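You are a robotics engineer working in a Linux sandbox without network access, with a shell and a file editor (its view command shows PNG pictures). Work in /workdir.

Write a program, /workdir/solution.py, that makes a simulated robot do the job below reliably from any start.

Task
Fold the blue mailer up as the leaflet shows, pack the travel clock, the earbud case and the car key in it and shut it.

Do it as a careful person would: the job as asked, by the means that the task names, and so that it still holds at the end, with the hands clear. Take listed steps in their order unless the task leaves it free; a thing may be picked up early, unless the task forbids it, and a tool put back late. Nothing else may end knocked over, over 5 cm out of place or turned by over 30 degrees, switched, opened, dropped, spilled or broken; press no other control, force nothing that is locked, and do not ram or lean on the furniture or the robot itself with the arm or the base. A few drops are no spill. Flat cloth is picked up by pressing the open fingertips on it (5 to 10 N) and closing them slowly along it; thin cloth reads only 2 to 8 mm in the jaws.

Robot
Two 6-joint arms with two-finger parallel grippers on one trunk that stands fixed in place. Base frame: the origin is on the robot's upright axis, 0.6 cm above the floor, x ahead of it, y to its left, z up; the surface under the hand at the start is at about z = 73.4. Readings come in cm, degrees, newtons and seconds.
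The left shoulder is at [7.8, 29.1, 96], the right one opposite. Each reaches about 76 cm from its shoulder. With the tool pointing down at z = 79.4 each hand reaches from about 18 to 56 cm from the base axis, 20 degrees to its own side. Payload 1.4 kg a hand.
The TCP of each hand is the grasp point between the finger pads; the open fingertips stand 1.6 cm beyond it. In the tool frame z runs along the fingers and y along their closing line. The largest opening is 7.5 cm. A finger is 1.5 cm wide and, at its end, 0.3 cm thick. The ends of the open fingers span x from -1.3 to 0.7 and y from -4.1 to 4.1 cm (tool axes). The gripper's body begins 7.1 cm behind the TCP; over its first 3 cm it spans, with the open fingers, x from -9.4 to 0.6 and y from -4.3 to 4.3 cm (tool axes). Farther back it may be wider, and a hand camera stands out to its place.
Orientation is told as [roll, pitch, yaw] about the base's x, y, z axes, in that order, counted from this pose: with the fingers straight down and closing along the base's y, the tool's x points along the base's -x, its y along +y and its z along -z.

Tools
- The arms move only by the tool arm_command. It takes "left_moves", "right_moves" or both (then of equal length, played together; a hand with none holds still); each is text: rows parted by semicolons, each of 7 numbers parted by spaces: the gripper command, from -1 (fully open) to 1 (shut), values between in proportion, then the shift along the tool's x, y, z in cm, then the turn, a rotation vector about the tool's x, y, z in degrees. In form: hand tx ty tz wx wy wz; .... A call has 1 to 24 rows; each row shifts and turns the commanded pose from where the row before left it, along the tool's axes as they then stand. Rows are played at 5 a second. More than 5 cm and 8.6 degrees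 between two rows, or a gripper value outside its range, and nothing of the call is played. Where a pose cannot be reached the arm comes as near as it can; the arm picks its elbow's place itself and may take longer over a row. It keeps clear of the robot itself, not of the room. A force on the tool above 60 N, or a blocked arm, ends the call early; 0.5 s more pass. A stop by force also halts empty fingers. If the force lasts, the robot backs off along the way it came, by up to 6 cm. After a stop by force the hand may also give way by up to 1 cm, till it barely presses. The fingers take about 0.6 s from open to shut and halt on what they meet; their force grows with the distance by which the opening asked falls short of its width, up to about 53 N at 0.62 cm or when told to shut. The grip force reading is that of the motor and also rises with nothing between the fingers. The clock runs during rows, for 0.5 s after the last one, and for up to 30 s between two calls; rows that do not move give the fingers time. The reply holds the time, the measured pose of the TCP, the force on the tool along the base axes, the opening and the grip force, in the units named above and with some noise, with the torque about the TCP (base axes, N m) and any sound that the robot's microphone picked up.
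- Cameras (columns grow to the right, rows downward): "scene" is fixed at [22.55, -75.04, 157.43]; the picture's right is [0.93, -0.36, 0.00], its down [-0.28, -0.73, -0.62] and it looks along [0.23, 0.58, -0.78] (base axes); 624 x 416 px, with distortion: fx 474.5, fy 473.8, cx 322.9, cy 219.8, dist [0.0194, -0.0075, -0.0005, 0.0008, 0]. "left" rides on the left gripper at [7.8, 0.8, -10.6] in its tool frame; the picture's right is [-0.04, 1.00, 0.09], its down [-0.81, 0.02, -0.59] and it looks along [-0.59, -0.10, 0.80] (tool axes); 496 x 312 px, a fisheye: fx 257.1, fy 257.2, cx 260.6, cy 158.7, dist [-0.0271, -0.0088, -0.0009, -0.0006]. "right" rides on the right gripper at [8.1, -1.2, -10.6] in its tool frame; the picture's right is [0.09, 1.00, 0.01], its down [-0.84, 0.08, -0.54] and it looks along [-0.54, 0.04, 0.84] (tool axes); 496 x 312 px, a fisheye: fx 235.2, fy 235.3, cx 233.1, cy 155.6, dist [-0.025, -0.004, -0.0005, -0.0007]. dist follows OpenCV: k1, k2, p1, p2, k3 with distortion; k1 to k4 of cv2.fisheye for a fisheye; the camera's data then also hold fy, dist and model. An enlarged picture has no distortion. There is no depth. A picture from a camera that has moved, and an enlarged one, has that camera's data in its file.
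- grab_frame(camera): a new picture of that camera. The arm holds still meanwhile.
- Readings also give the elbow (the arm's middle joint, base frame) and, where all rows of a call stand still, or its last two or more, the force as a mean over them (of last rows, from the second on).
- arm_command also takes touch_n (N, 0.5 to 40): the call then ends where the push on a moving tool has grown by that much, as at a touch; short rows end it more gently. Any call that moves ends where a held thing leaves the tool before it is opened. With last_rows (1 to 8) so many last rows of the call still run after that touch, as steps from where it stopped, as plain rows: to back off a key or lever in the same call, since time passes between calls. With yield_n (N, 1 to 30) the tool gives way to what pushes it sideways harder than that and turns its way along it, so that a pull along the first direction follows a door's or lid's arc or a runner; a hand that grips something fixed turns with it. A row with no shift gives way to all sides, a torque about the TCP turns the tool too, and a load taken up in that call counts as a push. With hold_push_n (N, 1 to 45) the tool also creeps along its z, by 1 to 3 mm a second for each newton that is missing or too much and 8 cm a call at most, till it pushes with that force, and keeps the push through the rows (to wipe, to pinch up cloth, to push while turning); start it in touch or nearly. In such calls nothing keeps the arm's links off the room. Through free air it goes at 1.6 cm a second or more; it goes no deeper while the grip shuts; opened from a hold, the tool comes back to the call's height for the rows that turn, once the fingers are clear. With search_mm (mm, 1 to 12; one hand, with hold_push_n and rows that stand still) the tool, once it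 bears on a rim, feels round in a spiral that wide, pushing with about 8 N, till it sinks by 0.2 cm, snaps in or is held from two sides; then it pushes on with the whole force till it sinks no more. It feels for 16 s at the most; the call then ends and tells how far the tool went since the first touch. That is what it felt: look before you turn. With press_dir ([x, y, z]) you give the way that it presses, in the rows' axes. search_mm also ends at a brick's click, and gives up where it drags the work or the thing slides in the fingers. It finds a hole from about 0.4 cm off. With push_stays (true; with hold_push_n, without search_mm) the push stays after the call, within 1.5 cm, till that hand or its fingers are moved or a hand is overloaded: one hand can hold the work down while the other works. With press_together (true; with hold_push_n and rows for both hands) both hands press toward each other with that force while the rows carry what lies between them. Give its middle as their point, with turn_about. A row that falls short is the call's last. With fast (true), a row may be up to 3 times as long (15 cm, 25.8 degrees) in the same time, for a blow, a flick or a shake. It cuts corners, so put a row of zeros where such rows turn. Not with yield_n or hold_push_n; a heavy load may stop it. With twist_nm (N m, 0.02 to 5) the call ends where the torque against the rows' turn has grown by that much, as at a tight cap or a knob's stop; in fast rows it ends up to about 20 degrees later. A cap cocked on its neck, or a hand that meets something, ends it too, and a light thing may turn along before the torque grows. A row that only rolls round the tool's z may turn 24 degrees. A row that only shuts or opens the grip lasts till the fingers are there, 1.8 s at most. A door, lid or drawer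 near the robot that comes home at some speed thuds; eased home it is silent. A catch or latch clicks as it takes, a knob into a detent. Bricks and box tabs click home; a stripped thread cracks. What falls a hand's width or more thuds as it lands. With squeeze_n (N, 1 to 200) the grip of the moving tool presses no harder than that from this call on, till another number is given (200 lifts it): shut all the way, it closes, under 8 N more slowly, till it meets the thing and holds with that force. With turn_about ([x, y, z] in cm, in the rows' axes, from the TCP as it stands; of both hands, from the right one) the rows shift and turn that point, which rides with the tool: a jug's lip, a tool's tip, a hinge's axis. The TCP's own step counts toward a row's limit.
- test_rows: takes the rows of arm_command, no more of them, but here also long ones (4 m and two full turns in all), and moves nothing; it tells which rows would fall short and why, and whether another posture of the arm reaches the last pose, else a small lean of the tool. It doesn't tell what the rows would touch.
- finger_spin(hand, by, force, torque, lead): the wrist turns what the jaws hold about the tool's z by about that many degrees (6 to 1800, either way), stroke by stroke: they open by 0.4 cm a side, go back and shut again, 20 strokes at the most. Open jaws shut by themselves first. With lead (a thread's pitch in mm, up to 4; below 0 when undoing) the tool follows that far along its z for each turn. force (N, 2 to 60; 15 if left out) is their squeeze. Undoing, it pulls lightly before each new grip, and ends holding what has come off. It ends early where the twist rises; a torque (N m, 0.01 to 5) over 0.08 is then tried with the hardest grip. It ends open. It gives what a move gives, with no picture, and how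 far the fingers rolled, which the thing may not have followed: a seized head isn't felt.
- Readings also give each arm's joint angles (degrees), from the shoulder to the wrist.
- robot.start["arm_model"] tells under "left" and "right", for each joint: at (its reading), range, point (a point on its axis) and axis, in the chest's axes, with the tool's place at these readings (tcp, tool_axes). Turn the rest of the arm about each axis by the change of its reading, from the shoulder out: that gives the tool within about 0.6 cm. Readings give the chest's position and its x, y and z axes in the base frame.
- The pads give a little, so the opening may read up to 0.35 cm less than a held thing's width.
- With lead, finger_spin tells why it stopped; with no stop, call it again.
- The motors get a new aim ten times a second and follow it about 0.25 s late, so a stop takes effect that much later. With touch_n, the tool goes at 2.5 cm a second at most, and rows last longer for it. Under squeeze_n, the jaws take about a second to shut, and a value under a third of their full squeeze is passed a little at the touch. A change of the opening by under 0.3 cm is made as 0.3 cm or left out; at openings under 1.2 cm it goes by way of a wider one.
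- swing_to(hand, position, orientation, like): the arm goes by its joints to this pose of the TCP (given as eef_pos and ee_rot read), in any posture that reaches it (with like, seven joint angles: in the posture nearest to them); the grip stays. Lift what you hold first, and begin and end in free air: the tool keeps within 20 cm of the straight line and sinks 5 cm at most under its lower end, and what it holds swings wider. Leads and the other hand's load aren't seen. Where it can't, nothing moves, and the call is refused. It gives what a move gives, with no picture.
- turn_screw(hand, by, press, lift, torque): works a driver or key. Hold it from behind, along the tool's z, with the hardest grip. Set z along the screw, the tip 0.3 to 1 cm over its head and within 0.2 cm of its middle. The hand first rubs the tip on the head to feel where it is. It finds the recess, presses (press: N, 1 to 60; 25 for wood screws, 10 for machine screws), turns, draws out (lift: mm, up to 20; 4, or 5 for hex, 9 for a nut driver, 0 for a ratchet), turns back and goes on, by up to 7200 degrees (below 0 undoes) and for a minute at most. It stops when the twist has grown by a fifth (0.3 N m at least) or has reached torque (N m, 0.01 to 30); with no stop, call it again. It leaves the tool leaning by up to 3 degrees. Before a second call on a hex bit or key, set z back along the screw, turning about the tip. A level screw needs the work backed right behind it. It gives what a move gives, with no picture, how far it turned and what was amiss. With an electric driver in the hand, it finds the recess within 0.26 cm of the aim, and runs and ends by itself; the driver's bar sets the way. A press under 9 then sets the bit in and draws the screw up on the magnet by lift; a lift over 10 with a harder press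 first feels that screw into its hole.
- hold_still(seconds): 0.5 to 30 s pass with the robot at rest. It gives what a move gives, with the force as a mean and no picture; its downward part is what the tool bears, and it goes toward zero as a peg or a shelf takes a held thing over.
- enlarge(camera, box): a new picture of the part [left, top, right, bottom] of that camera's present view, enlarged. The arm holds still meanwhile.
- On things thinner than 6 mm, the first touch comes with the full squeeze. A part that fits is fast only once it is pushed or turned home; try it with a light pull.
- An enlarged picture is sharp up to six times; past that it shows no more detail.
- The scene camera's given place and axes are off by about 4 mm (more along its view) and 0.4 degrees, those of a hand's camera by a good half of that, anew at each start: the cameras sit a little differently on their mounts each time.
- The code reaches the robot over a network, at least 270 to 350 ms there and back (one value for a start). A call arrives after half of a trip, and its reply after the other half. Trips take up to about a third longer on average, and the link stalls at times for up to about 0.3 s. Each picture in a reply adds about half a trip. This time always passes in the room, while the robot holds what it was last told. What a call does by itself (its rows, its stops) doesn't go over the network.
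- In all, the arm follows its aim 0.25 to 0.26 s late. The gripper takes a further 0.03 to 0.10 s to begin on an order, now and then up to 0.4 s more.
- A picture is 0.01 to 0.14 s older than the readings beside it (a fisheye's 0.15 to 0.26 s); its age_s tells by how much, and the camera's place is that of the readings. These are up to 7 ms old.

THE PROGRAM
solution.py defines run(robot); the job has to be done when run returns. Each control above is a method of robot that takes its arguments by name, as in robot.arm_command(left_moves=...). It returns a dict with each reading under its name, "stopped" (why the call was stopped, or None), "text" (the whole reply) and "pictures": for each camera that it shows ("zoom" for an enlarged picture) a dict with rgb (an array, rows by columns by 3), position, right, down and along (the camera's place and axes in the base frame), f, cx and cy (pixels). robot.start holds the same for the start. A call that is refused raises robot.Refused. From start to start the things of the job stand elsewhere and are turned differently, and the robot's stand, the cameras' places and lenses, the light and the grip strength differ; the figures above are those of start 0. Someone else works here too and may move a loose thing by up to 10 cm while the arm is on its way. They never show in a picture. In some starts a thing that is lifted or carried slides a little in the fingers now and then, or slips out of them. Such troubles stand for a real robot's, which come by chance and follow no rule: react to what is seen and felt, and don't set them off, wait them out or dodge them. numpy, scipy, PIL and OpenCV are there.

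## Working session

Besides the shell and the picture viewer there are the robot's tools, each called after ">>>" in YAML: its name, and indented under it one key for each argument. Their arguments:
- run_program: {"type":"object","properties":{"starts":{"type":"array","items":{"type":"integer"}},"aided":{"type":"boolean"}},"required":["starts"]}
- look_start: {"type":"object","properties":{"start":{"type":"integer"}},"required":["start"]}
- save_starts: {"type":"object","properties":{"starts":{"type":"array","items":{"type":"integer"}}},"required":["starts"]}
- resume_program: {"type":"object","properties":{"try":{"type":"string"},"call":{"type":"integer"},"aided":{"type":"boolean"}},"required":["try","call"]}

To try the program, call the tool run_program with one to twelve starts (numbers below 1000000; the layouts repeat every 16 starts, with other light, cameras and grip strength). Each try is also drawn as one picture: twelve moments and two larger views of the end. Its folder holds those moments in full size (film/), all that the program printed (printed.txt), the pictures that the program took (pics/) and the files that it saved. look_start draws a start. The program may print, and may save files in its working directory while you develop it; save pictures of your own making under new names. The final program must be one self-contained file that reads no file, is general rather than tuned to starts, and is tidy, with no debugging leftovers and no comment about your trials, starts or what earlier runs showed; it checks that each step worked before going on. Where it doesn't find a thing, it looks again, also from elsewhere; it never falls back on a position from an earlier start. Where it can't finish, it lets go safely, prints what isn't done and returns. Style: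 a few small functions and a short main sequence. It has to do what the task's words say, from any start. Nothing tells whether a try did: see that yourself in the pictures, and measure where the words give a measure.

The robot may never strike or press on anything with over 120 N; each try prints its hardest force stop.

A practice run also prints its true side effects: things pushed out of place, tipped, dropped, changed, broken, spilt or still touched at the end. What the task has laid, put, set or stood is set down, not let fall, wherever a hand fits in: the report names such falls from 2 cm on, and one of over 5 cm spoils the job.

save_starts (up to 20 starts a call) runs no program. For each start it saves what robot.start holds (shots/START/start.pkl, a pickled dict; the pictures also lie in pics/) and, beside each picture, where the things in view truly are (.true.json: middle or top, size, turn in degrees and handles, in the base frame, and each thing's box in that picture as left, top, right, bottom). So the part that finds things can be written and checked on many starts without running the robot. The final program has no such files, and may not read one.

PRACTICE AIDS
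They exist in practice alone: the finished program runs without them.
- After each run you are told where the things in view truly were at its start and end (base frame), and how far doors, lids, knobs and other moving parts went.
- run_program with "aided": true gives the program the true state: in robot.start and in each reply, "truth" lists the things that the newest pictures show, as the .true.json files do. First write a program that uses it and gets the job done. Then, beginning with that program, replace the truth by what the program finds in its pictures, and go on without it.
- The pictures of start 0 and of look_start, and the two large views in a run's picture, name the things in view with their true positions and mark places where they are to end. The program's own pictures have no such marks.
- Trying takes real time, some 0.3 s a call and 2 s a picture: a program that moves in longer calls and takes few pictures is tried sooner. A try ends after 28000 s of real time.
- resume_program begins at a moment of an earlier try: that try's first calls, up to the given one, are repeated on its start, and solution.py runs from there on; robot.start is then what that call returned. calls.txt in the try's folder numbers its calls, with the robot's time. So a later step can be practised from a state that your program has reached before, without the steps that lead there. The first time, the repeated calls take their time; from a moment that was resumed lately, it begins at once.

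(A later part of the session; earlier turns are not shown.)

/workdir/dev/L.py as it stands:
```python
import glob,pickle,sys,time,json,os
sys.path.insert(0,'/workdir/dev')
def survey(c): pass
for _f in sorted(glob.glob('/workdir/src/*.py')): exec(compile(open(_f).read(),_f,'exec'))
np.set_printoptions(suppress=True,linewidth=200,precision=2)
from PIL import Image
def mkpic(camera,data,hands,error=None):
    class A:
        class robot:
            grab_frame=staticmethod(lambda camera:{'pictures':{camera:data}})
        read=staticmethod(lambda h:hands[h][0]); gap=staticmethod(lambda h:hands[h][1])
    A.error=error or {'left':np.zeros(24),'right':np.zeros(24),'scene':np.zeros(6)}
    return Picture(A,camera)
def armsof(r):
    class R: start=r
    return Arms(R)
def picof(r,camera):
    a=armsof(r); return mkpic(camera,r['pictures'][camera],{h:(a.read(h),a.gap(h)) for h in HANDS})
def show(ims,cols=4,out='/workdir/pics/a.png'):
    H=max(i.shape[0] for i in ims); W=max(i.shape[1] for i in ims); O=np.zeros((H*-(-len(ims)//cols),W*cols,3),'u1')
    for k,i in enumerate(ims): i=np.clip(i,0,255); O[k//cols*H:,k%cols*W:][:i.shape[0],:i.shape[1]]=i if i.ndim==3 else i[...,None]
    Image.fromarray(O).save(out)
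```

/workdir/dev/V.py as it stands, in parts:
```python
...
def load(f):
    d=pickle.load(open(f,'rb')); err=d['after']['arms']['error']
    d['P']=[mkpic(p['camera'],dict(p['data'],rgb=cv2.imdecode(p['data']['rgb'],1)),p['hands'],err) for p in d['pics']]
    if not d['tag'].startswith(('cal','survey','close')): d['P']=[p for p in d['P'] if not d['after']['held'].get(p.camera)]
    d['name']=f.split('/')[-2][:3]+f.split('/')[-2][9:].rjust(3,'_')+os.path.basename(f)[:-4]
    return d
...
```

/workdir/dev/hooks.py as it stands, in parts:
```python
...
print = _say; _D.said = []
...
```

```bash
cd /workdir; cut -c1-230 runs/075_start1/log.txt; echo; cut -c1-230 runs/075_start10/log.txt
```

```text
cal [ 0.01  0.16 -0.23 -0.35] [ 0.3 -0.  -0.5 -3.5 -0.8 -5.8] [-0.2  1.1 -0.4 -1.5 -0.8 -2.5] #95
survey #136 0.0 case(33 33)  key(49 -26) lock(48 42)
move car key out of wa~   #156 (38.7 1.3 134) 
slide blank into reach~   #170 (40.3 7.8 158) 
slide blank into reach~   #183 (41.4 -0.9 168) 
slide blank into reach~   #196 (39.7 1.3 175) 
lift front wall~   #213 (39.7 1.3 175) F=10 ERR flap=8(0)
lift front wall~   #230 (39.7 1.3 175) F=40
lift lids flap~   #247 (39.6 0.8 175) flap=25
raise back wall~   #257 (38.4 1.5 173) flap=32
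raise back wall~   #269 (38.6 1.5 174) B=59 flap=-5 F=36
crease back wall~   #283 (38.9 4.4 168) B=81 be+=-37 be-=-37 lid=-12 ERR w+=8(0) ERR flap=4(-6)
raise front wall~   #297 (43.1 0.8 -136) be+=-34 F=48
turn mailer to robot~   #313 (39.1 0.0 -89) be+=-30 be-=-33
fold back ear~   #324 (39.4 0.3 -89) F=89
fold back ear~   #336 (39.1 0.3 -89) be-=78
fold front ear~   #349 (39.3 0.3 -89) fe-=79
fold back ear   #360 (39.3 0.3 -90) F=48
fold back ear   #371 (40.0 0.2 -90) F=88
fold back ear   #383 (40.0 0.2 -90) B=70 be+=76
fold front ear   #396 (40.0 0.2 -89) fe+=79
set back wall upright   #406 (39.9 0.2 -89) B=86 lid=-10
lift side flap   #420 (40.1 0.6 -89) 
raise side wall   #432 (40.4 0.5 -89) B=79 fe+=82 i+=18 ERR [0.3 0.1 0.5]
set back wall upright   #442 (40.0 0.5 -90) B=85
set back wall upright   #452 (39.9 0.4 -90) 
set back wall upright   #462 (39.9 0.4 -90) 
set back wall upright   #472 (39.6 0.4 -90) 
Stopped: could not set the back wall upright. Not done: lock the side walls; pack the three things; shut the lid.

cal [-0.37 -0.07 -0.06  0.21] [ 0.5  0.6 -0.4  0.   1.9  1.7] [ 0.2  0.3 -0.2 -1.  -0.1 -2.6] #95
survey #136 0.0 case(25 -55)  key(27 31) lock(43 27)
move travel clock out ~   #156 (33.0 -5.1 -154) 
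slide blank into reach~   #169 (37.8 4.4 -172) 
slide blank into reach~   #182 (37.9 2.9 -176) 
lift front wall~   #199 (38.0 3.1 -176) F=25
lift lids flap~   #216 (38.0 3.0 -176) flap=25
raise back wall~   #226 (38.4 1.1 173) flap=31
raise back wall~   #238 (38.5 1.1 174) B=60 flap=-4 ERR w+=8(0) ERR lid=9(1)
crease back wall~   #252 (39.4 5.9 164) B=81 be+=-39 be-=-39 lid=-13
raise front wall~   #266 (43.0 0.5 -137) be+=-36 F=48 ERR fe+=7(-0)
turn mailer to robot~   #282 (39.5 -0.5 -91) 
fold back ear~   #293 (39.6 -0.2 -92) F=90
fold back ear~   #305 (39.6 -0.2 -91) be-=79
fold front ear~   #318 (39.6 -0.2 -91) fe-=80
fold back ear   #329 (39.6 -0.2 -91) be+=-34 F=48
fold back ear   #340 (39.6 -0.2 -91) F=90
fold back ear   #352 (39.6 -0.2 -91) B=70 be+=76
fold front ear   #365 (39.6 -0.2 -91) fe+=79
set back wall upright   #375 (39.6 -0.2 -91) B=87 lid=-10
lift side flap   #389 (39.8 -0.2 -91) 
raise side wall   #401 (40.1 -0.3 -92) B=79 fe+=84 i+=24
set back wall upright   #411 (40.1 -0.3 -92) B=86 fe+=79
lock side wall   #433 (40.9 0.1 -91) B=82 F=87 fe+=84 i+=72 ERR [ 0.1  0.3 -0.2]
set back wall upright   #443 (40.8 -0.1 -91) B=85 be+=83
set back wall upright   #453 (40.7 -0.1 -91)  ERR w-=-8(0)
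   !! #458 stopped in row 5 (right hand): the force on the tool passed its limit at 65 N (the readings are from []
To lock the side wall: stopped in row 5 (right hand): the force on the tool passed its limit at 65 N (the readings are from after the stop); the commanded pose is now the measured one
lock side wall   #466 (40.7 -0.0 -91) 
   !! #471 stopped in row 6 (right hand): the force on the tool passed its limit at 67 N (the readings are from []
To lock the side wall: stopped in row 6 (right hand): the force on the tool passed its limit at 67 N (the readings are from after the stop); the commanded pose is now the measured one
lock side wall   #479 (40.9 -0.2 -91) be+=78
set back wall upright   #489 (40.9 -0.3 -92) be+=81 fe+=81 lid=-7
To lock the side wall: the side wall is not in the jaws
lock side wall   #503 (40.9 -0.3 -91) be+=76 ERR w-=-8(0)
Stopped: could not set the back wall upright. Not done: lock the side walls; pack the three things; shut the lid.
```

```bash
cd /workdir; cut -c1-230 runs/075_start7/log.txt; echo; cut -c1-230 runs/075_start6/log.txt | tail -22;  echo; cut -c1-230 runs/075_start5/log.txt | tail -22
```

```text
cal [ 0.35  0.08 -0.12  0.41] [-0.5  1.  -0.3  0.5 -0.2 -0.3] [-0.7 -0.1 -0.1  1.  -2.2  2. ] #96
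survey #137 0.2 case(52 7)  key(39 -56) lock(54 -2)
   ERR earbud case [0.6 0.4] -1
move earbud case out o   #157 (47.3 -29.9 -45) 
move travel clock out    #177 (47.3 -29.9 -45) 
slide blank into reach   #190 (46.8 -15.6 -34) 
slide blank into reach   #205 (43.0 -0.9 -22) 
slide blank into reach   #220 (38.7 -1.9 -6) 
slide blank into reach   #234 (38.8 -0.8 -2) 
lift front wall   #252 (38.8 -0.8 -3) F=28
lift lids flap   #269 (38.8 -0.8 -3) flap=26
raise back wall   #279 (38.3 -1.3 6) flap=32
raise back wall   #291 (38.5 -1.1 6) B=59 flap=-2 ERR B=49(59) ERR flap=20(-2) ERR w+=15(0)
crease back wall   #305 (38.9 -5.6 17) B=75 be+=-37 be-=-38 lid=-12 ERR flap=22(-3) ERR w+=14(0)
crease back wall   #321 (39.3 -10.1 25) B=85 be+=-41 be-=-42 ERR flap=6(-3)
raise front wall   #335 (43.2 -0.8 -44) F=49
turn mailer to robot   #351 (39.7 0.3 -90) 
fold back ear   #362 (39.7 0.3 -90) B=82 F=90
fold back ear   #374 (39.7 0.3 -90) be+=76 ERR be-=-34(-41)
fold front ear   #387 (39.7 0.3 -90) fe+=80 ERR be-=-32(-41)
fold back ear~   #398 (39.8 0.2 -90) F=49
fold back ear~   #409 (39.8 0.0 -91) F=90
fold back ear~   #421 (39.8 0.0 -91) B=74 be-=76
fold front ear~   #434 (39.8 0.0 -91) fe-=79
set back wall upright~   #444 (39.8 0.0 -91) B=92
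lift side flap~   #458 (39.8 0.2 -91) 
raise side wall~   #470 (40.0 -0.0 -91) B=81 fe-=84 i-=20
set back wall upright~   #480 (39.9 0.0 -90) B=88 fe-=80
raise side wall~   #492 (40.1 0.0 -90) B=80 fe-=84 ERR [0.3 0.  0.2]
set back wall upright~   #502 (39.9 0.1 -90) B=88 fe-=80
raise side wall~   #514 (40.1 0.1 -90) B=80 fe-=84
set back wall upright~   #524 (39.9 0.1 -90) B=88 fe-=80
raise side wall~   #536 (40.1 -0.0 -90) B=80 fe-=84
set back wall upright~   #546 (39.8 -0.0 -90) B=88 fe-=79
Stopped: could not raise the side wall. Not done: lock the side walls; pack the three things; shut the lid.

lift front wall   #289 (37.6 -0.9 -5) F=24
lift lids flap   #306 (37.7 -0.5 -5) flap=28
raise back wall   #316 (38.2 -1.3 7) flap=32
raise back wall   #328 (38.2 -1.0 7) B=60 flap=-2 ERR w+=16(0) ERR flap=36(-2) ERR w-=16(0)
crease back wall   #342 (38.3 -6.4 18) B=81 be+=-38 be-=-38 lid=-11
raise front wall   #356 (43.4 -0.5 -44) be-=-35 F=49 ERR [0.3 0.1 0.4]
turn mailer to robot   #372 (39.6 0.7 -90) 
fold back ear   #383 (39.9 0.5 -90) F=89
fold back ear   #395 (39.9 0.6 -90) be+=80
fold front ear   #407 (39.9 0.6 -90) fe+=79
fold back ear~   #418 (39.9 0.5 -90) F=49
fold back ear~   #429 (40.0 0.6 -90) F=90
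fold back ear~   #441 (40.0 0.6 -90) B=69 be-=75
fold front ear~   #454 (40.0 0.6 -90) fe-=79
set back wall upright~   #464 (40.0 0.6 -90) B=86 lid=-9
lift side flap~   #478 (40.0 0.3 -90)  ERR be+=92(80)
raise side wall~   #490 (40.5 0.4 -89) B=78 fe-=84 i-=27 ERR [ 0.3 -0.1  0.7] ERR fe+=96(79)
set back wall upright~   #500 (40.1 0.5 -89) B=85 ERR be+=91(80) ERR fe+=91(79)
set back wall upright~   #510 (40.1 0.5 -90) fe-=80 ERR be+=92(80) ERR fe+=90(79)
set back wall upright~   #520 (40.1 0.5 -90)  ERR be+=92(80) ERR fe+=90(79)
set back wall upright~   #530 (40.1 0.5 -90)  ERR be+=88(80) ERR fe+=90(79)
Stopped: could not set the back wall upright. Not done: lock the side walls; pack the three things; shut the lid.

raise back wall   #348 (38.5 -0.9 6) B=60 flap=-15 ERR w+=9(0) ERR lid=-6(1) ERR flap=10(-15) ERR w-=10(0)
crease back wall   #362 (39.1 -6.6 15) B=81 be+=-39 be-=-39 lid=-12
raise front wall   #376 (43.0 -0.6 -43) F=48
turn mailer to robot   #392 (39.7 0.3 -89) be-=-35
fold back ear   #403 (40.0 0.4 -89) F=90
fold back ear   #415 (40.0 0.4 -89) be+=77
fold front ear   #428 (40.0 0.4 -89) fe+=78
fold back ear~   #439 (39.7 0.4 -89) F=49
fold back ear~   #450 (40.0 0.4 -89) F=90
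fold back ear~   #462 (40.0 0.4 -89) B=70 be-=76
fold front ear~   #474 (40.0 0.4 -89) fe-=79
set back wall upright~   #484 (39.9 0.5 -89) B=87 lid=-9
lift side flap~   #498 (39.9 0.5 -89) 
raise side wall~   #510 (40.0 0.5 -89) B=79 fe-=84 i-=20
set back wall upright~   #520 (40.0 0.8 -89) B=87 fe-=79
raise side wall~   #532 (40.0 0.8 -89) B=77 fe-=84
set back wall upright~   #542 (39.9 1.0 -89) B=87 fe-=80
raise side wall~   #554 (40.1 0.8 -89) B=77 fe-=82
set back wall upright~   #564 (39.9 0.8 -89) B=87 fe-=79
raise side wall~   #576 (40.0 0.8 -89) B=78 fe-=83
set back wall upright~   #586 (40.0 0.8 -89) B=86 fe-=79
Stopped: could not raise the side wall. Not done: lock the side walls; pack the three things; shut the lid.
```

```bash
cd /workdir; grep -n "side" runs/072_start0/log.txt runs/073_start14/log.txt runs/07[01]_start*/log.txt | cut -c1-200 | head -30; python3 - <<'E'
import pickle,glob
for r in (1,7,10):
  for f in sorted(glob.glob(f'runs/075_start{r}/L*raise_side*'))[:1]:
    d=pickle.load(open(f,'rb')); print(f, {k:round(v) for k,v in d['truth']['angles'].items() if abs(v)>2}, {k:round(float(v)) for k,v in d['after']['angles'].items() if abs(v)>2})
E
sed -n '/raise side wall/,+12p' runs/075_start1/detail.txt | cut -c1-200 | head -30; cat dev/V.py
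```

```text
runs/075_start1/L025_raise_side_wall.pkl {'front ear+': 82, 'inner+': 18, 'lid': -10, 'back': 79, 'back ear+': 76, 'front': 88, 'front ear-': 79, 'back ear-': 78} {'front': 86, 'back': 82, 'lid': -14, 'flap': -5, 'front ear+': 78, 'back ear+': 78, 'outer+': 46, 'front ear-': 81, 'back ear-': 76, 'wing-': -5, 'inner-': -5}
runs/075_start7/L029_raise_side_wall~.pkl {'front ear-': 84, 'inner-': 20, 'front': 90, 'back ear-': 76, 'back': 81, 'front ear+': 80, 'lid': -10, 'back ear+': 76} {'front': 88, 'back': 80, 'lid': -7, 'flap': -5, 'front ear+': 85, 'back ear+': 80, 'front ear-': 82, 'back ear-': 74, 'wing-': 4, 'outer-': 46, 'inner-': -5}
runs/075_start10/L023_raise_side_wall.pkl {'front': 89, 'front ear-': 80, 'front ear+': 84, 'back ear+': 76, 'back': 79, 'inner+': 24, 'lid': -10, 'back ear-': 79} {'front': 90, 'back': 78, 'lid': -10, 'flap': -5, 'front ear+': 84, 'back ear+': 74, 'wing+': 2, 'outer+': 36, 'inner+': 22, 'front ear-': 77, 'back ear-': 81, 'wing-': -4, 'inner-': -4}
STEP raise side wall
#421 hold_front left tip [-4.9 -6.4  3.2] lag [ 0.6 -0.3  0.7 -1.1 -1.8 -0.2] F [-0.7, 1.1, 7.8] gap 0.22 
#423 pinch r tip [19.5 -1.6  1.5] lag [-0.1  0.1  0.5  2.2 -0.   0.1] F [-0.9, 0.7, 3.7] gap 0.21 
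#424 raise_side r tip [11.4 -1.6  9.9] lag [-0.1 -0.7 -0.1 -1.6 -0.3  0.6] F [-1.9, -2.7, -0.9] gap 0.21 
#425 raise_side r tip [16.5 -1.4 13.8] lag [ 0.1 -0.2  0.  -0.1 -0.2 -0.5] F [1.7, 1.3, -0.5] gap 4.0 
LOOK   #432 (40.4 0.5 -89) B=79 fe+=82 i+=18 ERR [0.3 0.1 0.5]
STEP set back wall upright
#433 hold_front left tip [-5.  -6.4  3.2] lag [ 0.8 -0.4  0.6 -1.2 -2.1 -0.1] F [-0.5, 1.0, 5.8] gap 0.22 
#435 nudge_back r tip [17.4  8.8 12.9] lag [ 0.2 -0.  -0.2 -0.4 -0.3 -0.7] F [-2.6, 0.7, -0.3] gap 0.0 
LOOK   #442 (40.0 0.5 -90) B=85
STEP set back wall upright
#443 hold_front left tip [-4.9 -6.1  3.2] lag [ 0.7 -0.3  0.7 -1.2 -2.1 -0.4] F [-1.4, 1.2, 7.1] gap 0.22 
#445 nudge_back r tip [17.6  8.7 13.4] lag [ 0.1 -0.2  0.3 -0.4 -0.1 -0.6] F [-2.2, 1.1, 0.4] gap 0.0 
"""vision bench helpers"""
from L import *
import L as _L
def files(run): return sorted(f for r in run.split(',') for f in glob.glob('/workdir/runs/%s*/L*.pkl'%r))
def load(f):
    d=pickle.load(open(f,'rb')); err=d['after']['arms']['error']
    d['P']=[mkpic(p['camera'],dict(p['data'],rgb=cv2.imdecode(p['data']['rgb'],1)),p['hands'],err) for p in d['pics']]
    if not d['tag'].startswith(('cal','survey','close')): d['P']=[p for p in d['P'] if not d['after']['held'].get(p.camera)]
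    d['name']=f.split('/')[-2][:3]+f.split('/')[-2][9:].rjust(3,'_')+os.path.basename(f)[:-4]
    return d
def cell(st):
    c=Cell.__new__(Cell); st=dict(st); a=st.pop('arms'); c.arms=Arms.__new__(Arms); c.arms.error=a['error']; c.arms.reply=a['reply']; c.arms.aim={h:Key(*k) for h,k in a['aim'].items()}; c.arms.trim={h:np.zeros(6) for h in HANDS}
    c.things={n:Thing(*(t+(5,))[:4]) for n,t in st.pop('things',{}).items()}; st['angles']=dict(st['angles']); c.__dict__.update(st); return c
def overlay(p,box,angles,col=(255,255,0),im=None,s=1,gain=1.3):
    if im is None: im=cv2.resize(np.clip(p.data['rgb']*gain,0,255).astype('u1'),None,fx=s,fy=s,interpolation=cv2.INTER_CUBIC)
    for n,P in PANELS.items():
        C=P.corners; pts=np.vstack([np.linspace(a,b,6) for a,b in zip(C,np.roll(C,-1,0))])
        px=(p.pixels(apply(box@fold(n,angles),np.c_[pts,np.zeros(len(pts))]))+.5)*s-.5
        cv2.polylines(im,[np.int32(np.clip(px,-3000,3000)*16)],True,col,1,cv2.LINE_AA,4)
    return im
def find(run,n): return [f for f in files(run) if pickle.load(open(f,'rb'))['n']==n][-1]
if __name__=='__main__':
    ims=[]
    for n in sys.argv[2:]:
        d=load(find(sys.argv[1],int(n))); print(d['name'],{k:round(v) for k,v in d['truth']['angles'].items()})
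        row=[cv2.resize(np.clip(p.data['rgb']*1.3,0,255).astype('u1'),(400,252),interpolation=cv2.INTER_AREA) for p in d['P']]; ims+=(row+[row[0]*0]*5)[:5]
    show(ims,5)grep: runs/072_start0/log.txt: No such file or directory
grep: runs/073_start14/log.txt: No such file or directory
grep: runs/07[01]_start*/log.txt: No such file or directory
```

```bash
cd /workdir; ls runs | tail -30; python3 - <<'E'
import pickle,glob
for r in (7,5):
  for f in sorted(glob.glob(f'runs/075_start{r}/L*'))[-9:]:
    d=pickle.load(open(f,'rb')); print(f[-30:],d['n'], {k:round(v) for k,v in d['truth']['angles'].items() if k[:3] in ('out','inn','top')}, {k:round(float(v)) for k,v in d['after']['angles'].items() if k[:3] in ('out','inn','top') and abs(v)>1})
E
cd dev; python3 V.py 075_start7 470 480
```

```text
065_start9
066_start9
067_start9
068_start9
070_start0
070_start14
070_start9
071_start0
072_start0
073_start14
074_start1
074_start10
074_start11
074_start12
074_start13
074_start2
074_start3
074_start4
074_start5
074_start6
074_start7
074_start8
075_start1
075_start10
075_start11
075_start4
075_start5
075_start6
075_start7
075_start8
tart7/L028_lift_side_flap~.pkl 458 {'outer+': 0, 'top+': 1, 'inner+': 1} {'inner-': 18}
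art7/L029_raise_side_wall~.pkl 470 {'inner-': 20, 'outer+': 0, 'top+': 1, 'inner+': 1} {'inner+': 2, 'outer-': 46, 'inner-': -5}
030_set_back_wall_upright~.pkl 480 {'inner-': 20, 'outer+': 0, 'top+': 1, 'inner+': 1} {'outer-': 17, 'inner-': 22}
art7/L031_raise_side_wall~.pkl 492 {'inner-': 20, 'outer+': 0, 'top+': 1, 'inner+': 1} {'outer-': 34, 'inner-': 21}
032_set_back_wall_upright~.pkl 502 {'inner-': 20, 'outer+': 0, 'top+': 1, 'inner+': 1} {'outer-': 19, 'inner-': 21}
art7/L033_raise_side_wall~.pkl 514 {'inner-': 20, 'outer+': 0, 'top+': 1, 'inner+': 1} {'outer-': 34, 'inner-': 22}
034_set_back_wall_upright~.pkl 524 {'inner-': 20, 'outer+': 0, 'top+': 1, 'inner+': 1} {'inner+': 1, 'outer-': 18, 'inner-': 23}
art7/L035_raise_side_wall~.pkl 536 {'inner-': 20, 'outer+': 0, 'top+': 1, 'inner+': 1} {'inner+': 2, 'outer-': 34, 'inner-': 20}
036_set_back_wall_upright~.pkl 546 {'inner-': 20, 'outer+': 0, 'top+': 1, 'inner+': 1} {'outer-': 18, 'inner-': 20}
tart5/L030_lift_side_flap~.pkl 498 {'top+': 0, 'outer+': 0, 'inner+': 0} {'inner-': 20}
art5/L031_raise_side_wall~.pkl 510 {'top+': 0, 'outer+': 0, 'inner+': 0, 'inner-': 20} {'outer+': 2, 'inner+': -2, 'outer-': 34, 'inner-': 21}
032_set_back_wall_upright~.pkl 520 {'top+': 0, 'outer+': 0, 'inner+': 0, 'inner-': 20} {'outer-': 16, 'inner-': 28}
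art5/L033_raise_side_wall~.pkl 532 {'top+': 0, 'outer+': 0, 'inner+': 0, 'inner-': 20, 'top-': 1} {'outer-': 34, 'inner-': 20}
034_set_back_wall_upright~.pkl 542 {'top+': 0, 'outer+': 0, 'inner+': 0, 'inner-': 20} {'outer-': 20, 'inner-': 26}
art5/L035_raise_side_wall~.pkl 554 {'top+': 0, 'outer+': 0, 'inner+': 0, 'inner-': 20} {'inner+': -1, 'outer-': 31, 'inner-': 21}
036_set_back_wall_upright~.pkl 564 {'top+': 0, 'outer+': 0, 'inner+': 0, 'inner-': 20} {'outer-': 18, 'inner-': 27}
art5/L037_raise_side_wall~.pkl 576 {'top+': 0, 'outer+': 0, 'inner+': 0, 'inner-': 20, 'top-': 1} {'outer+': 2, 'inner+': -2, 'outer-': 36, 'inner-': 23}
038_set_back_wall_upright~.pkl 586 {'top+': 0, 'outer+': 0, 'inner+': 0, 'inner-': 20} {'outer-': 19, 'inner-': 25}
075__7L029_raise_side_wall~ {'front ear-': 84, 'inner-': 20, 'front': 90, 'back ear-': 76, 'back': 81, 'front ear+': 80, 'wing-': 1, 'outer+': 0, 'lid': -10, 'back ear+': 76, 'top+': 1, 'wing+': 0, 'inner+': 1}
075__7L030_set_back_wall_upright~ {'front ear-': 80, 'inner-': 20, 'front': 90, 'back ear-': 74, 'back': 88, 'front ear+': 80, 'wing-': 1, 'outer+': 0, 'lid': -10, 'back ear+': 76, 'top+': 1, 'wing+': 0, 'inner+': 1}
```

View /workdir/dev/pics/a.png

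```text
The path /workdir/dev/pics/a.png does not exist. Please provide a valid path.
```

```bash
cd /workdir; grep -n "def show" -A6 dev/L.py; ls -la pics/a.png
```

```text
19:def show(ims,cols=4,out='/workdir/pics/a.png'):
20-    H=max(i.shape[0] for i in ims); W=max(i.shape[1] for i in ims); O=np.zeros((H*-(-len(ims)//cols),W*cols,3),'u1')
21-    for k,i in enumerate(ims): i=np.clip(i,0,255); O[k//cols*H:,k%cols*W:][:i.shape[0],:i.shape[1]]=i if i.ndim==3 else i[...,None]
22-    Image.fromarray(O).save(out)
-rw-r--r-- 1 agent agent 1096112 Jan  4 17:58 pics/a.png
```

View /workdir/pics/a.png

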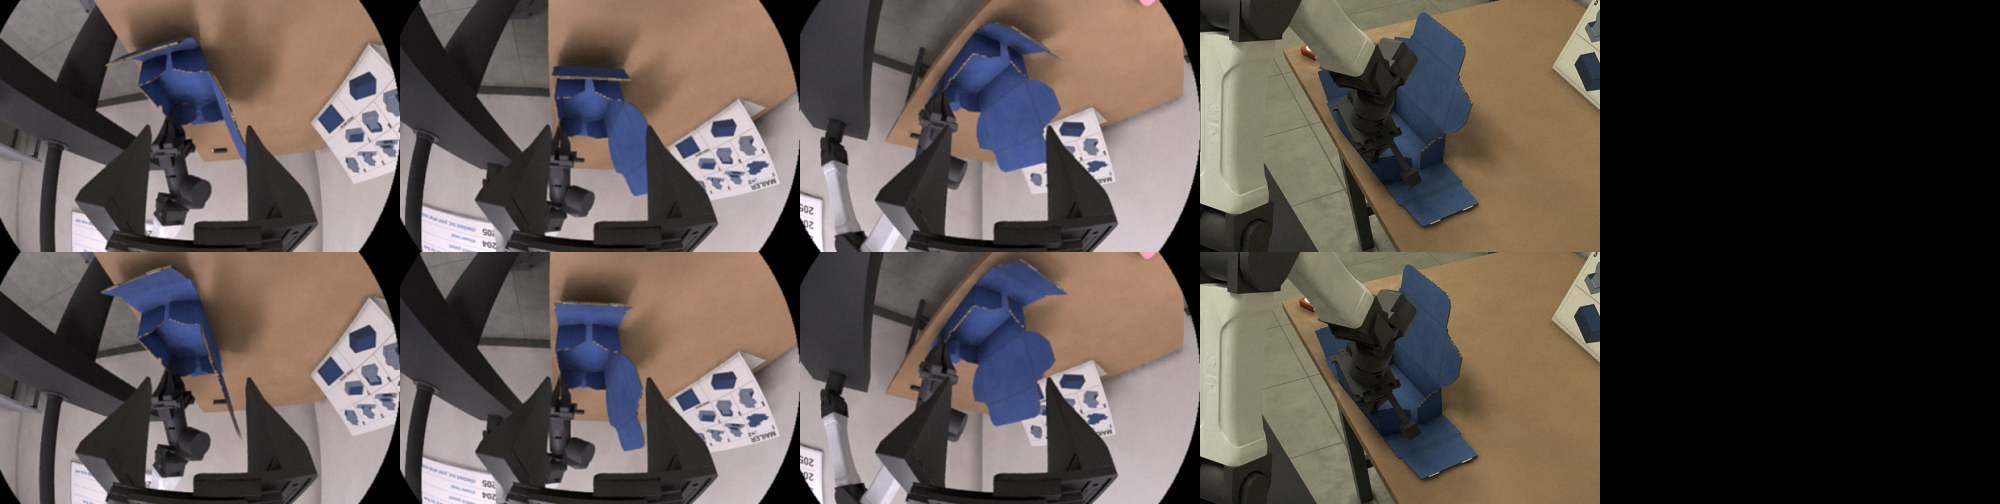

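```bash
cd /workdir; awk '/STEP lock side/{n++} n>=1' runs/075_start10/detail.txt | cut -c1-170 | head -60; ls runs/072_start0 | head -20; cd dev; python3 V.py 075_start10 411 433 466
```

```text
STEP lock side wall
#412 hold_front left tip [-4.8 -6.1  2.9] lag [ 0.8 -0.9  0.6 -2.3 -2.1 -0.9] F [1.7, -0.5, 7.1] gap 0.23 
#414 roll_side r tip [11.2 -1.3  8.5] lag [ 0.   0.1  0.1  0.8 -0.9  0.1] F [-3.4, -1.4, 2.8] gap 4.46 
#415 roll_side r tip [ 8.  -1.3  4.1] lag [ 0.3  0.1  0.3  0.5 -0.7 -0. ] F [-1.9, -1.6, 2.4] gap 4.49 
#416 roll_side r tip [ 9.6 -1.2  3.7] lag [ 0.3 -0.1  0.8 -0.5 -0.9 -0.2] F [-8.5, -3.0, 29.0] gap 1.31 
#417 lock_side r tip [ 9.7 -1.2  3.7] lag [ 0.3 -0.2  0.9 -1.  -0.9 -0. ] F [-7.7, -3.2, 26.5] gap 0.85 
#418 lock_side r tip [9.1 2.3 2. ] lag [-0.7  0.4 -0.3  1.   2.1  1.2] F [-3.2, 0.5, 0.2] gap 1.84 
#419 lock_side r tip [9.3 2.4 2. ] lag [-0.6  0.2 -0.4  0.2  2.   1.2] F [-2.3, 1.5, 0.1] gap 1.03 
#420 lock_side r tip [9.4 2.6 1.6] lag [-0.4  0.1 -0.  -0.3  1.4  1.1] F [-7.2, -0.2, 9.5] gap 0.97 
#421 lock_side r tip [9.5 2.5 1.4] lag [ 0.6  0.5  1.   0.4 -1.7  0.9] F [-10.9, -5.0, 30.8] gap 0.87 
#422 lock_side r tip [9.6 2.3 0.9] lag [ 2.2  1.2  2.1  2.3 -5.9  0.4] F [-6.1, -1.1, 34.4] gap 0.85 
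#423 lock_side r tip [9.8 2.  0.6] lag [  3.9   1.9   2.9   3.6 -10.   -0.1] F [-12.7, -4.1, 42.3] gap 0.85 
#424 lock_side r tip [9.8 2.  0.4] lag [  5.4   2.6   3.6   4.6 -13.6  -0.6] F [-16.0, -7.2, 44.4] gap 0.87 
#425 lock_side r tip [9.9 1.9 0.3] lag [  7.3   3.4   4.3   6.5 -18.4  -1.1] F [-9.2, -3.3, 48.0] gap 0.85 
#426 lock_side r tip [ 9.7 -1.4  8.7] lag [ 0.1 -0.2 -0.3 -0.1 -0.   0.1] F [-0.3, 0.5, -0.5] gap 2.94 
LOOK   #433 (40.9 0.1 -91) B=82 F=87 fe+=84 i+=72 ERR [ 0.1  0.3 -0.2]
STEP set back wall upright
#434 hold_front left tip [-4.6 -6.3  2.9] lag [ 1.2 -0.6  0.5 -1.6 -3.2 -0.3] F [-1.3, 1.1, 3.7] gap 0.23 
#436 nudge_back r tip [17.5  8.8 13. ] lag [ 0.1 -0.2 -0.1 -0.4 -0.1 -0.7] F [-3.4, 0.1, -0.7] gap 0.0 
LOOK   #443 (40.8 -0.1 -91) B=85 be+=83
STEP set back wall upright
#444 hold_front left tip [-4.8 -6.3  2.9] lag [ 1.2 -0.6  0.5 -1.6 -2.8 -0.3] F [-0.1, 1.1, 5.4] gap 0.23 
#446 nudge_back r tip [17.2  8.4 13.3] lag [-0.2  0.1  0.2 -0.3 -0.1 -0.5] F [-1.2, 0.6, -0.5] gap 0.0 
LOOK   #453 (40.7 -0.1 -91)  ERR w-=-8(0)
STEP lock side wall
#454 hold_front left tip [-4.9 -6.2  2.9] lag [ 1.2 -0.8  0.6 -2.1 -2.8 -0.5] F [-0.8, 3.1, 7.7] gap 0.23 
#456 roll_side r tip [ 8.1 -1.7  7.2] lag [-0.3  1.5  1.4  5.7  0.7  2. ] F [-11.8, -5.6, 28.8] gap 4.44 
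#457 roll_side r tip [ 8.3 -1.6  5.6] lag [-0.1 -0.2  1.8 -2.  -0.7  2.2] F [-16.0, 3.6, 44.0] gap 4.51 
#458 roll_side r tip [ 9.3 -1.4  6.3] lag [0. 0. 0. 0. 0. 0.] F [-5.5, 1.4, 16.4] gap 3.08 
#459 let_go right tip [ 8.2 -5.5 11.9] lag [-0.3 -0.  -0.7  1.2  1.4  0. ] F [-0.8, -1.6, -0.8] gap 5.59 
LOOK   #466 (40.7 -0.0 -91) 
STEP lock side wall
#467 hold_front left tip [-4.7 -6.1  3. ] lag [ 1.3 -0.8  0.7 -2.2 -3.1 -0.4] F [-0.9, -0.2, 2.2] gap 0.23 
#469 roll_side r tip [ 8.4 -1.7  7.4] lag [-0.3  1.3  1.4  4.3  0.9  1.8] F [-11.3, -5.9, 26.1] gap 4.44 
#470 roll_side r tip [ 8.5 -1.6  5.5] lag [-0.  -0.4  1.8 -2.2 -0.4  2.1] F [-15.8, 3.6, 40.8] gap 4.53 
#471 roll_side r tip [10.  -1.2  6. ] lag [0. 0. 0. 0. 0. 0.] F [-0.7, 0.1, 3.0] gap 3.68 
#472 let_go right tip [ 8.3 -5.2 11.6] lag [-0.2  0.3 -0.7  1.7  1.1  0. ] F [1.4, 0.5, -0.5] gap 6.19 
LOOK   #479 (40.9 -0.2 -91) be+=78
STEP set back wall upright
#480 hold_front left tip [-4.8 -6.1  3.1] lag [ 1.5 -0.8  0.6 -1.7 -3.6 -0.3] F [0.3, 0.3, 1.4] gap 0.23 
#482 nudge_back r tip [17.3  8.6 13.3] lag [-0.   0.   0.2 -0.2  0.2 -0.1] F [-2.9, 0.7, 0.4] gap 0.0 
LOOK   #489 (40.9 -0.3 -92) be+=81 fe+=81 lid=-7
STEP lock side wall
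#490 hold_front left tip [-4.8 -6.1  3.1] lag [ 1.7 -1.   0.7 -2.5 -4.3 -0.7] F [0.5, -0.6, 1.7] gap 0.23 
#492 roll_side r tip [ 9.1 -1.7  6.9] lag [-0.3  0.6  0.9  2.7  0.8  1.5] F [-10.8, -6.7, 28.1] gap 4.49 
#493 roll_side r tip [10.8 -1.3  4.4] lag [ 0.1 -2.6  0.6 -7.2 -1.1  0.7] F [-0.5, -5.9, 8.2] gap 4.6 
#494 roll_side r tip [10.  -1.2  3. ] lag [ 0.3 -0.4  0.1 -1.1 -0.7 -0.7] F [0.6, 0.2, 4.9] gap 1.22 
#495 lock_side r tip [ 9.6 -1.1  3. ] lag [ 0.3 -0.2  0.1 -0.2 -0.8 -0.3] F [0.0, -1.1, 3.4] gap 0.21 
#496 let_go right tip [10.  -4.8  9.7] lag [-0.1 -0.4  0.2  0.3  0.2  0.2] F [1.4, 0.7, -1.6] gap 2.69 
LOOK   #503 (40.9 -0.3 -91) be+=76 ERR w-=-8(0)
#504 let_go left tip [-8.7 -5.1  9.8] lag [ 1.2 -0.5  0.6 -1.8 -3.8 -0.1] F [2.2, -0.7, -0.8] gap 2.71 
L018_set_back_wall_upright~.pkl
L019_lift_side_flap.pkl
L020_lift_side_flap.pkl
L021_lift_side_flap.pkl
L022_raise_side_wall.pkl
L023_set_back_wall_upright.pkl
L024_set_back_wall_upright.pkl
L025_lock_side_wall.pkl
L026_lift_side_flap~.pkl
L027_lift_side_flap~.pkl
L028_lift_side_flap~.pkl
L029_turn_mailer_to_robot~.pkl
L030_turn_mailer_to_robot~.pkl
L031_raise_side_wall~.pkl
L032_raise_side_wall~.pkl
L033_lock_side_wall~.pkl
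L034_pack_earbud_case~.pkl
L035_close_earbud_case.pkl
L036_pack_earbud_case~.pkl
L037_close_car_key.pkl
075_10L024_set_back_wall_upright {'front': 89, 'front ear-': 80, 'outer-': 0, 'top-': 0, 'front ear+': 79, 'back ear+': 74, 'inner-': 0, 'wing+': 1, 'back': 86, 'inner+': 24, 'lid': -9, 'wing-': 0, 'back ear-': 79}
075_10L025_lock_side_wall {'front': 87, 'front ear-': 80, 'outer-': 0, 'top-': 0, 'front ear+': 84, 'inner-': 0, 'wing+': 1, 'back': 82, 'inner+': 72, 'lid': -11, 'wing-': 0, 'back ear-': 79}
075_10L028_lock_side_wall {'front': 88, 'front ear-': 80, 'outer-': 0, 'top-': 0, 'front ear+': 83, 'back ear+': 80, 'inner-': 0, 'wing+': 1, 'back': 86, 'lid': -8, 'wing-': 0, 'back ear-': 79}
```

View /workdir/pics/a.png

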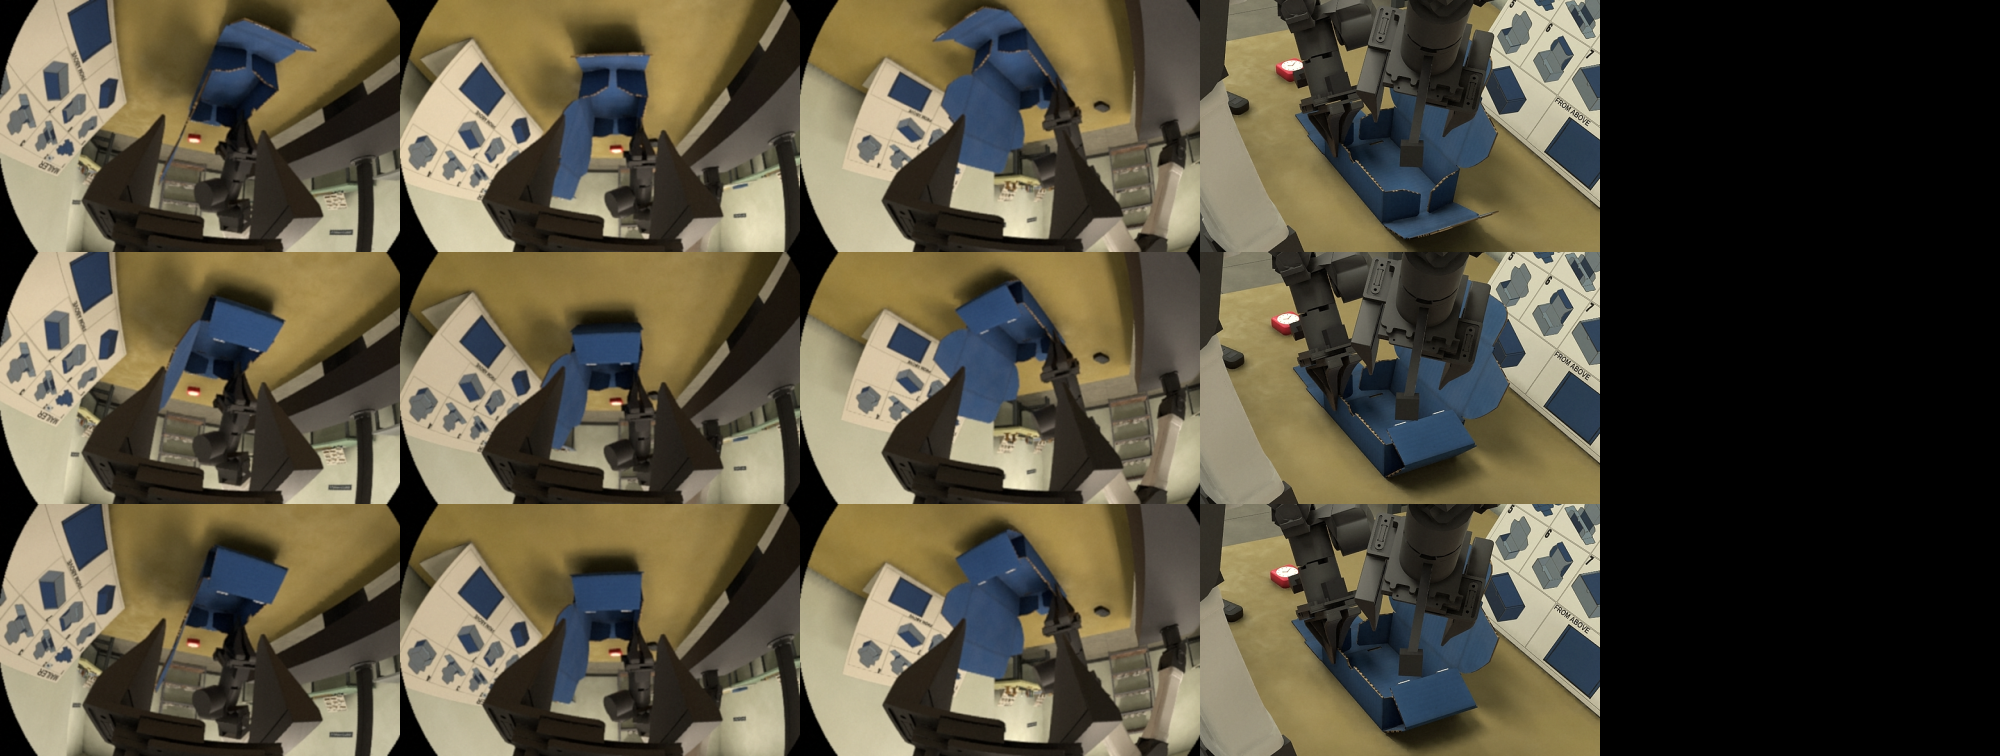

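```bash
cd /workdir; for s in 11 4 5 8 6; do echo == $s; grep -v "^To slide" runs/075_start$s/log.txt | sed '/lift front/,$d' | cut -c1-130; done; awk '/STEP slide/{n++} n==2' runs/075_start5/detail.txt | cut -c1-170;  awk '/STEP slide/{n++} n==2' runs/075_start8/detail.txt | cut -c1-170; awk '/STEP slide/{n++} n>=9' runs/075_start11/detail.txt | cut -c1-170
```

```text
== 11
cal [-0.16  0.06  0.02 -0.13] [-0.4  0.2  0.1  0.3 -1.3  1.8] [-0.6 -0.1 -0.7  0.5 -1.9  1. ] #95
survey #136 0.7 case(44 -40)  key(40 20) lock(59 11)
   ERR earbud case [ 0.5 -0.3] 1
move earbud case out o~   #156 (45.8 -11.2 137) 
move car key out of wa~   #176 (45.8 -11.2 137) 
move travel clock out ~   #196 (45.8 -11.2 137) 
slide blank into reach~   #210 (40.2 0.3 165) 
slide blank into reach~   #224 (40.2 0.3 165) 
slide blank into reach~   #238 (40.2 0.3 165) 
slide blank into reach~   #252 (40.2 0.3 165) 
slide blank into reach~   #266 (40.2 0.3 165) 
slide blank into reach~   #280 (40.2 0.3 165) 
slide blank into reach~   #294 (40.2 0.3 165) 
slide blank into reach~   #308 (40.2 0.3 165) 
slide blank into reach~   #322 (40.2 0.3 165) 
slide blank into reach~   #336 (40.2 0.3 165) 
slide blank into reach~   #350 (40.2 0.3 165) 
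slide blank into reach~   #364 (40.2 0.2 165) 
Stopped: could not slide the blank into reach. Not done: lay the blank ready; raise the front and back walls; fold the ears in; lo
== 4
cal [-0.02  0.04 -0.25  0.52] [-0.7  0.3 -0.2  2.4  0.1 -1.9] [ 0.1  0.3 -0.3  0.9 -0.7  0.2] #96
survey #137 0.0 case(42 25)  key(32 31) lock(39 -33)
   ERR earbud case [-2.  -0.5] -2
To move the earbud case out of the way: the earbud case has moved
move earbud case out o~   #150 (35.0 -4.6 -97) 
To move the earbud case out of the way: the earbud case has moved
move earbud case out o~   #162 (35.0 -4.6 -97) 
move earbud case out o~   #182 (35.0 -4.6 -97) 
move travel clock out ~   #202 (35.0 -4.6 -97) 
slide blank into reach~   #216 (33.1 1.4 -110) 
slide blank into reach~   #230 (35.1 -10.3 -123) 
slide blank into reach~   #244 (37.2 -2.4 -137) 
slide blank into reach~   #259 (30.7 -4.9 -158) 
slide blank into reach~   #272 (35.1 4.1 -160) 
slide blank into reach~   #285 (36.6 1.0 -167) 
slide blank into reach~   #298 (37.8 -0.0 -171) 
slide blank into reach~   #311 (39.5 3.5 -176) 
slide blank into reach~   #324 (39.1 2.2 -179) 
== 5
cal [-0.18  0.43 -0.41  0.03] [-0.3  0.4 -0.   3.5  1.3  1.7] [ 0.5  0.5 -0.2 -1.5  0.7 -1.1] #95
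survey #136 0.0 case(57 -20)  key(33 38) lock(33 51)
move earbud case out o   #156 (40.3 3.7 67) 
slide blank into reach   #169 (43.6 -4.9 40) 
   !! #172 stopped in row 12 (right hand): the arm was blocked (hand on something outside); the commanded pose  []
slide blank into reach   #183 (43.6 -4.9 40) 
   !! #186 stopped in row 13 (right hand): the arm was blocked (hand on something outside); the commanded pose  []
slide blank into reach   #197 (43.6 -4.9 40) 
   !! #200 stopped in row 12 (right hand): the arm was blocked (hand on something outside); the commanded pose  []
slide blank into reach   #211 (43.6 -4.9 40) 
   !! #214 stopped in row 13 (right hand): the arm was blocked (hand on something outside); the commanded pose  []
slide blank into reach   #225 (43.6 -4.9 40) 
   !! #228 stopped in row 12 (right hand): the arm was blocked (hand on something outside); the commanded pose  []
slide blank into reach   #239 (43.6 -4.9 40) 
   !! #242 stopped in row 19 (right hand): the arm was blocked (hand on something outside); the commanded pose  []
slide blank into reach   #253 (41.5 0.4 31) 
slide blank into reach   #266 (39.7 3.5 24) 
slide blank into reach   #279 (38.0 -1.2 7) 
slide blank into reach   #292 (39.2 -1.4 2) 
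== 8
cal [-0.18  0.12 -0.51 -0.1 ] [-0.6  0.4 -0.1  3.5 -0.2  0.2] [-0.5  1.4 -0.7 -3.1 -3.  -0. ] #96
survey #137 0.0 case(26 44)  key(44 -30) lock(52 41)
move car key out of wa~   #157 (40.0 9.7 -112) 
slide blank into reach~   #170 (39.5 1.5 -133) 
   !! #175  ['right hand out of reach, approached as far as the arm can: row 3 (row 3: the arm would meet the other arm; short by 
slide blank into reach~   #175 (35.9 -5.0 -162)  ERR [ -3.6  -6.5 -29.1]
Stopped: the arm fell short. Not done: lay the blank ready; raise the front and back walls; fold the ears in; lock the side walls;
   !! #176  ['left hand out of reach, approached as far as the arm can: row 4 (row 4: the arm would meet the other arm; short by 2
Stuck('the arm fell short') [('let_go', 'self.go(hand, here, here, here, drawn_back(here, back), sque'), ('_dgo', 'try: return _go
== 6
cal [-0.14 -0.06 -0.53  0.26] [-0.2  0.8 -0.4  0.1  0.2  3. ] [ 0.8  0.3 -0.7  1.1  2.2  0.1] #94
survey #135 0.0 case(57 27)  key(28 16) lock(51 -32)
move car key out of wa   #155 (27.6 -13.5 -83) 
   !! #164 stopped in row 8 (right hand): the held thing left the tool; the commanded pose is now the measured  []
To move the travel clock out of the way: the travel clock is not in the jaws
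move travel clock out    #175 (27.6 -13.5 -83) 
To move the travel clock out of the way: the travel clock has moved
move travel clock out    #189 (27.6 -13.5 -83) 
slide blank into reach   #203 (29.5 -8.5 -62) 
slide blank into reach   #217 (29.5 -4.0 -44) 
slide blank into reach   #231 (33.9 1.3 -24) 
slide blank into reach   #244 (35.2 -4.3 -15) 
slide blank into reach   #258 (37.1 -2.5 -10) 
slide blank into reach   #271 (37.6 -0.6 -5) 
STEP slide blank into reach
#171 shove right tip [-16.7  -8.4  -0.1] lag [ 0.  -0.1  0.4  0.4  0.3  0.1] F [0.3, -0.1, 7.4] gap 0.0 
#172 shove right tip [-17.   -8.6   0.3] lag [ 0.  0.  0. -0.  0.  0.] F [0.3, -3.1, 5.2] gap 0.0 
#173 let_go right tip [-15.2  -5.    6.9] lag [-0.3  0.5 -0.1  4.1  2.3 -0.4] F [-0.4, 0.0, -0.8] gap 0.0 
LOOK   #183 (43.6 -4.9 40) 
STEP slide blank into reach~
#172 shove left tip [13.4 12.8 -0.2] lag [ 0.7 -0.   1.  -0.  -1.6  0.4] F [-7.3, 2.4, 10.9] gap 0.0 
#173 shove left tip [-3.5 18.  -0.1] lag [ 1.6  0.6  1.4  1.  -4.4  1.4] F [0.3, 4.2, 5.9] gap 0.0 
#174 let_go left tip [8.5 9.7 6.1] lag [ 0.   0.  -0.4  0.2 -0.2 -0.2] F [2.3, -3.5, -1.5] gap 0.0 
LOOK   #175 (35.9 -5.0 -162)  ERR [ -3.6  -6.5 -29.1]
#176 let_go left tip [8.4 9.4 6.1] lag [ 0.  0.  0. -0. -0. -0.] F [1.8, -3.7, -1.0] gap 0.0 
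STEP slide blank into reach~
#310 shove right tip [16.5  8.3 -0.1] lag [ 0.1  0.1  0.6  0.6 -0.3  0. ] F [-2.5, -2.0, 8.0] gap 0.0 
#311 shove right tip [15.9  7.1 -0.1] lag [ -0.3  -8.4   0.2 -20.8   0.6  -1.3] F [-3.1, -26.3, 25.5] gap 0.0 
#312 let_go right tip [13.2 12.7  6.8] lag [ 0.  -0.3 -0.2 -0.5  0.1  0.3] F [1.1, 1.0, -0.9] gap 0.0 
LOOK   #322 (40.2 0.3 165) 
STEP slide blank into reach~
#324 shove right tip [16.5  8.4 -0.1] lag [ 0.1  0.   0.6  0.4  0.  -0. ] F [-3.8, -2.1, 8.3] gap 0.0 
#325 shove right tip [16.   7.2 -0.1] lag [ -0.3  -8.5   0.2 -21.2   0.1  -1.3] F [-3.3, -26.7, 24.9] gap 0.0 
#326 let_go right tip [13.  12.6  6.8] lag [-0.1 -0.1 -0.2  0.2  0.4  0.2] F [-1.0, 0.6, -0.4] gap 0.0 
LOOK   #336 (40.2 0.3 165) 
STEP slide blank into reach~
#338 shove right tip [16.5  8.4 -0.2] lag [ 0.   0.1  0.5  0.4 -0.2  0. ] F [-1.8, -1.7, 8.8] gap 0.0 
#339 shove right tip [15.9  7.1 -0.1] lag [ -0.4  -8.3   0.1 -21.1   0.4  -1.2] F [-3.1, -25.8, 26.2] gap 0.0 
#340 let_go right tip [13.2 12.7  6.8] lag [ 0.1 -0.3 -0.2 -0.5  0.   0. ] F [2.3, 2.0, -1.1] gap 0.0 
LOOK   #350 (40.2 0.3 165) 
STEP slide blank into reach~
#352 shove right tip [16.4  8.4 -0.1] lag [-0.   0.1  0.6  0.6  0.   0.1] F [-3.4, -1.7, 8.3] gap 0.0 
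#353 shove right tip [15.9  7.2 -0.1] lag [ -0.4  -8.5   0.2 -21.    0.5  -1.1] F [-2.9, -26.0, 24.8] gap 0.0 
#354 let_go right tip [13.1 12.9  6.7] lag [ 0.  -0.3 -0.3 -0.5  0.1  0.2] F [1.6, 0.7, -1.3] gap 0.0 
LOOK   #364 (40.2 0.2 165) 
```

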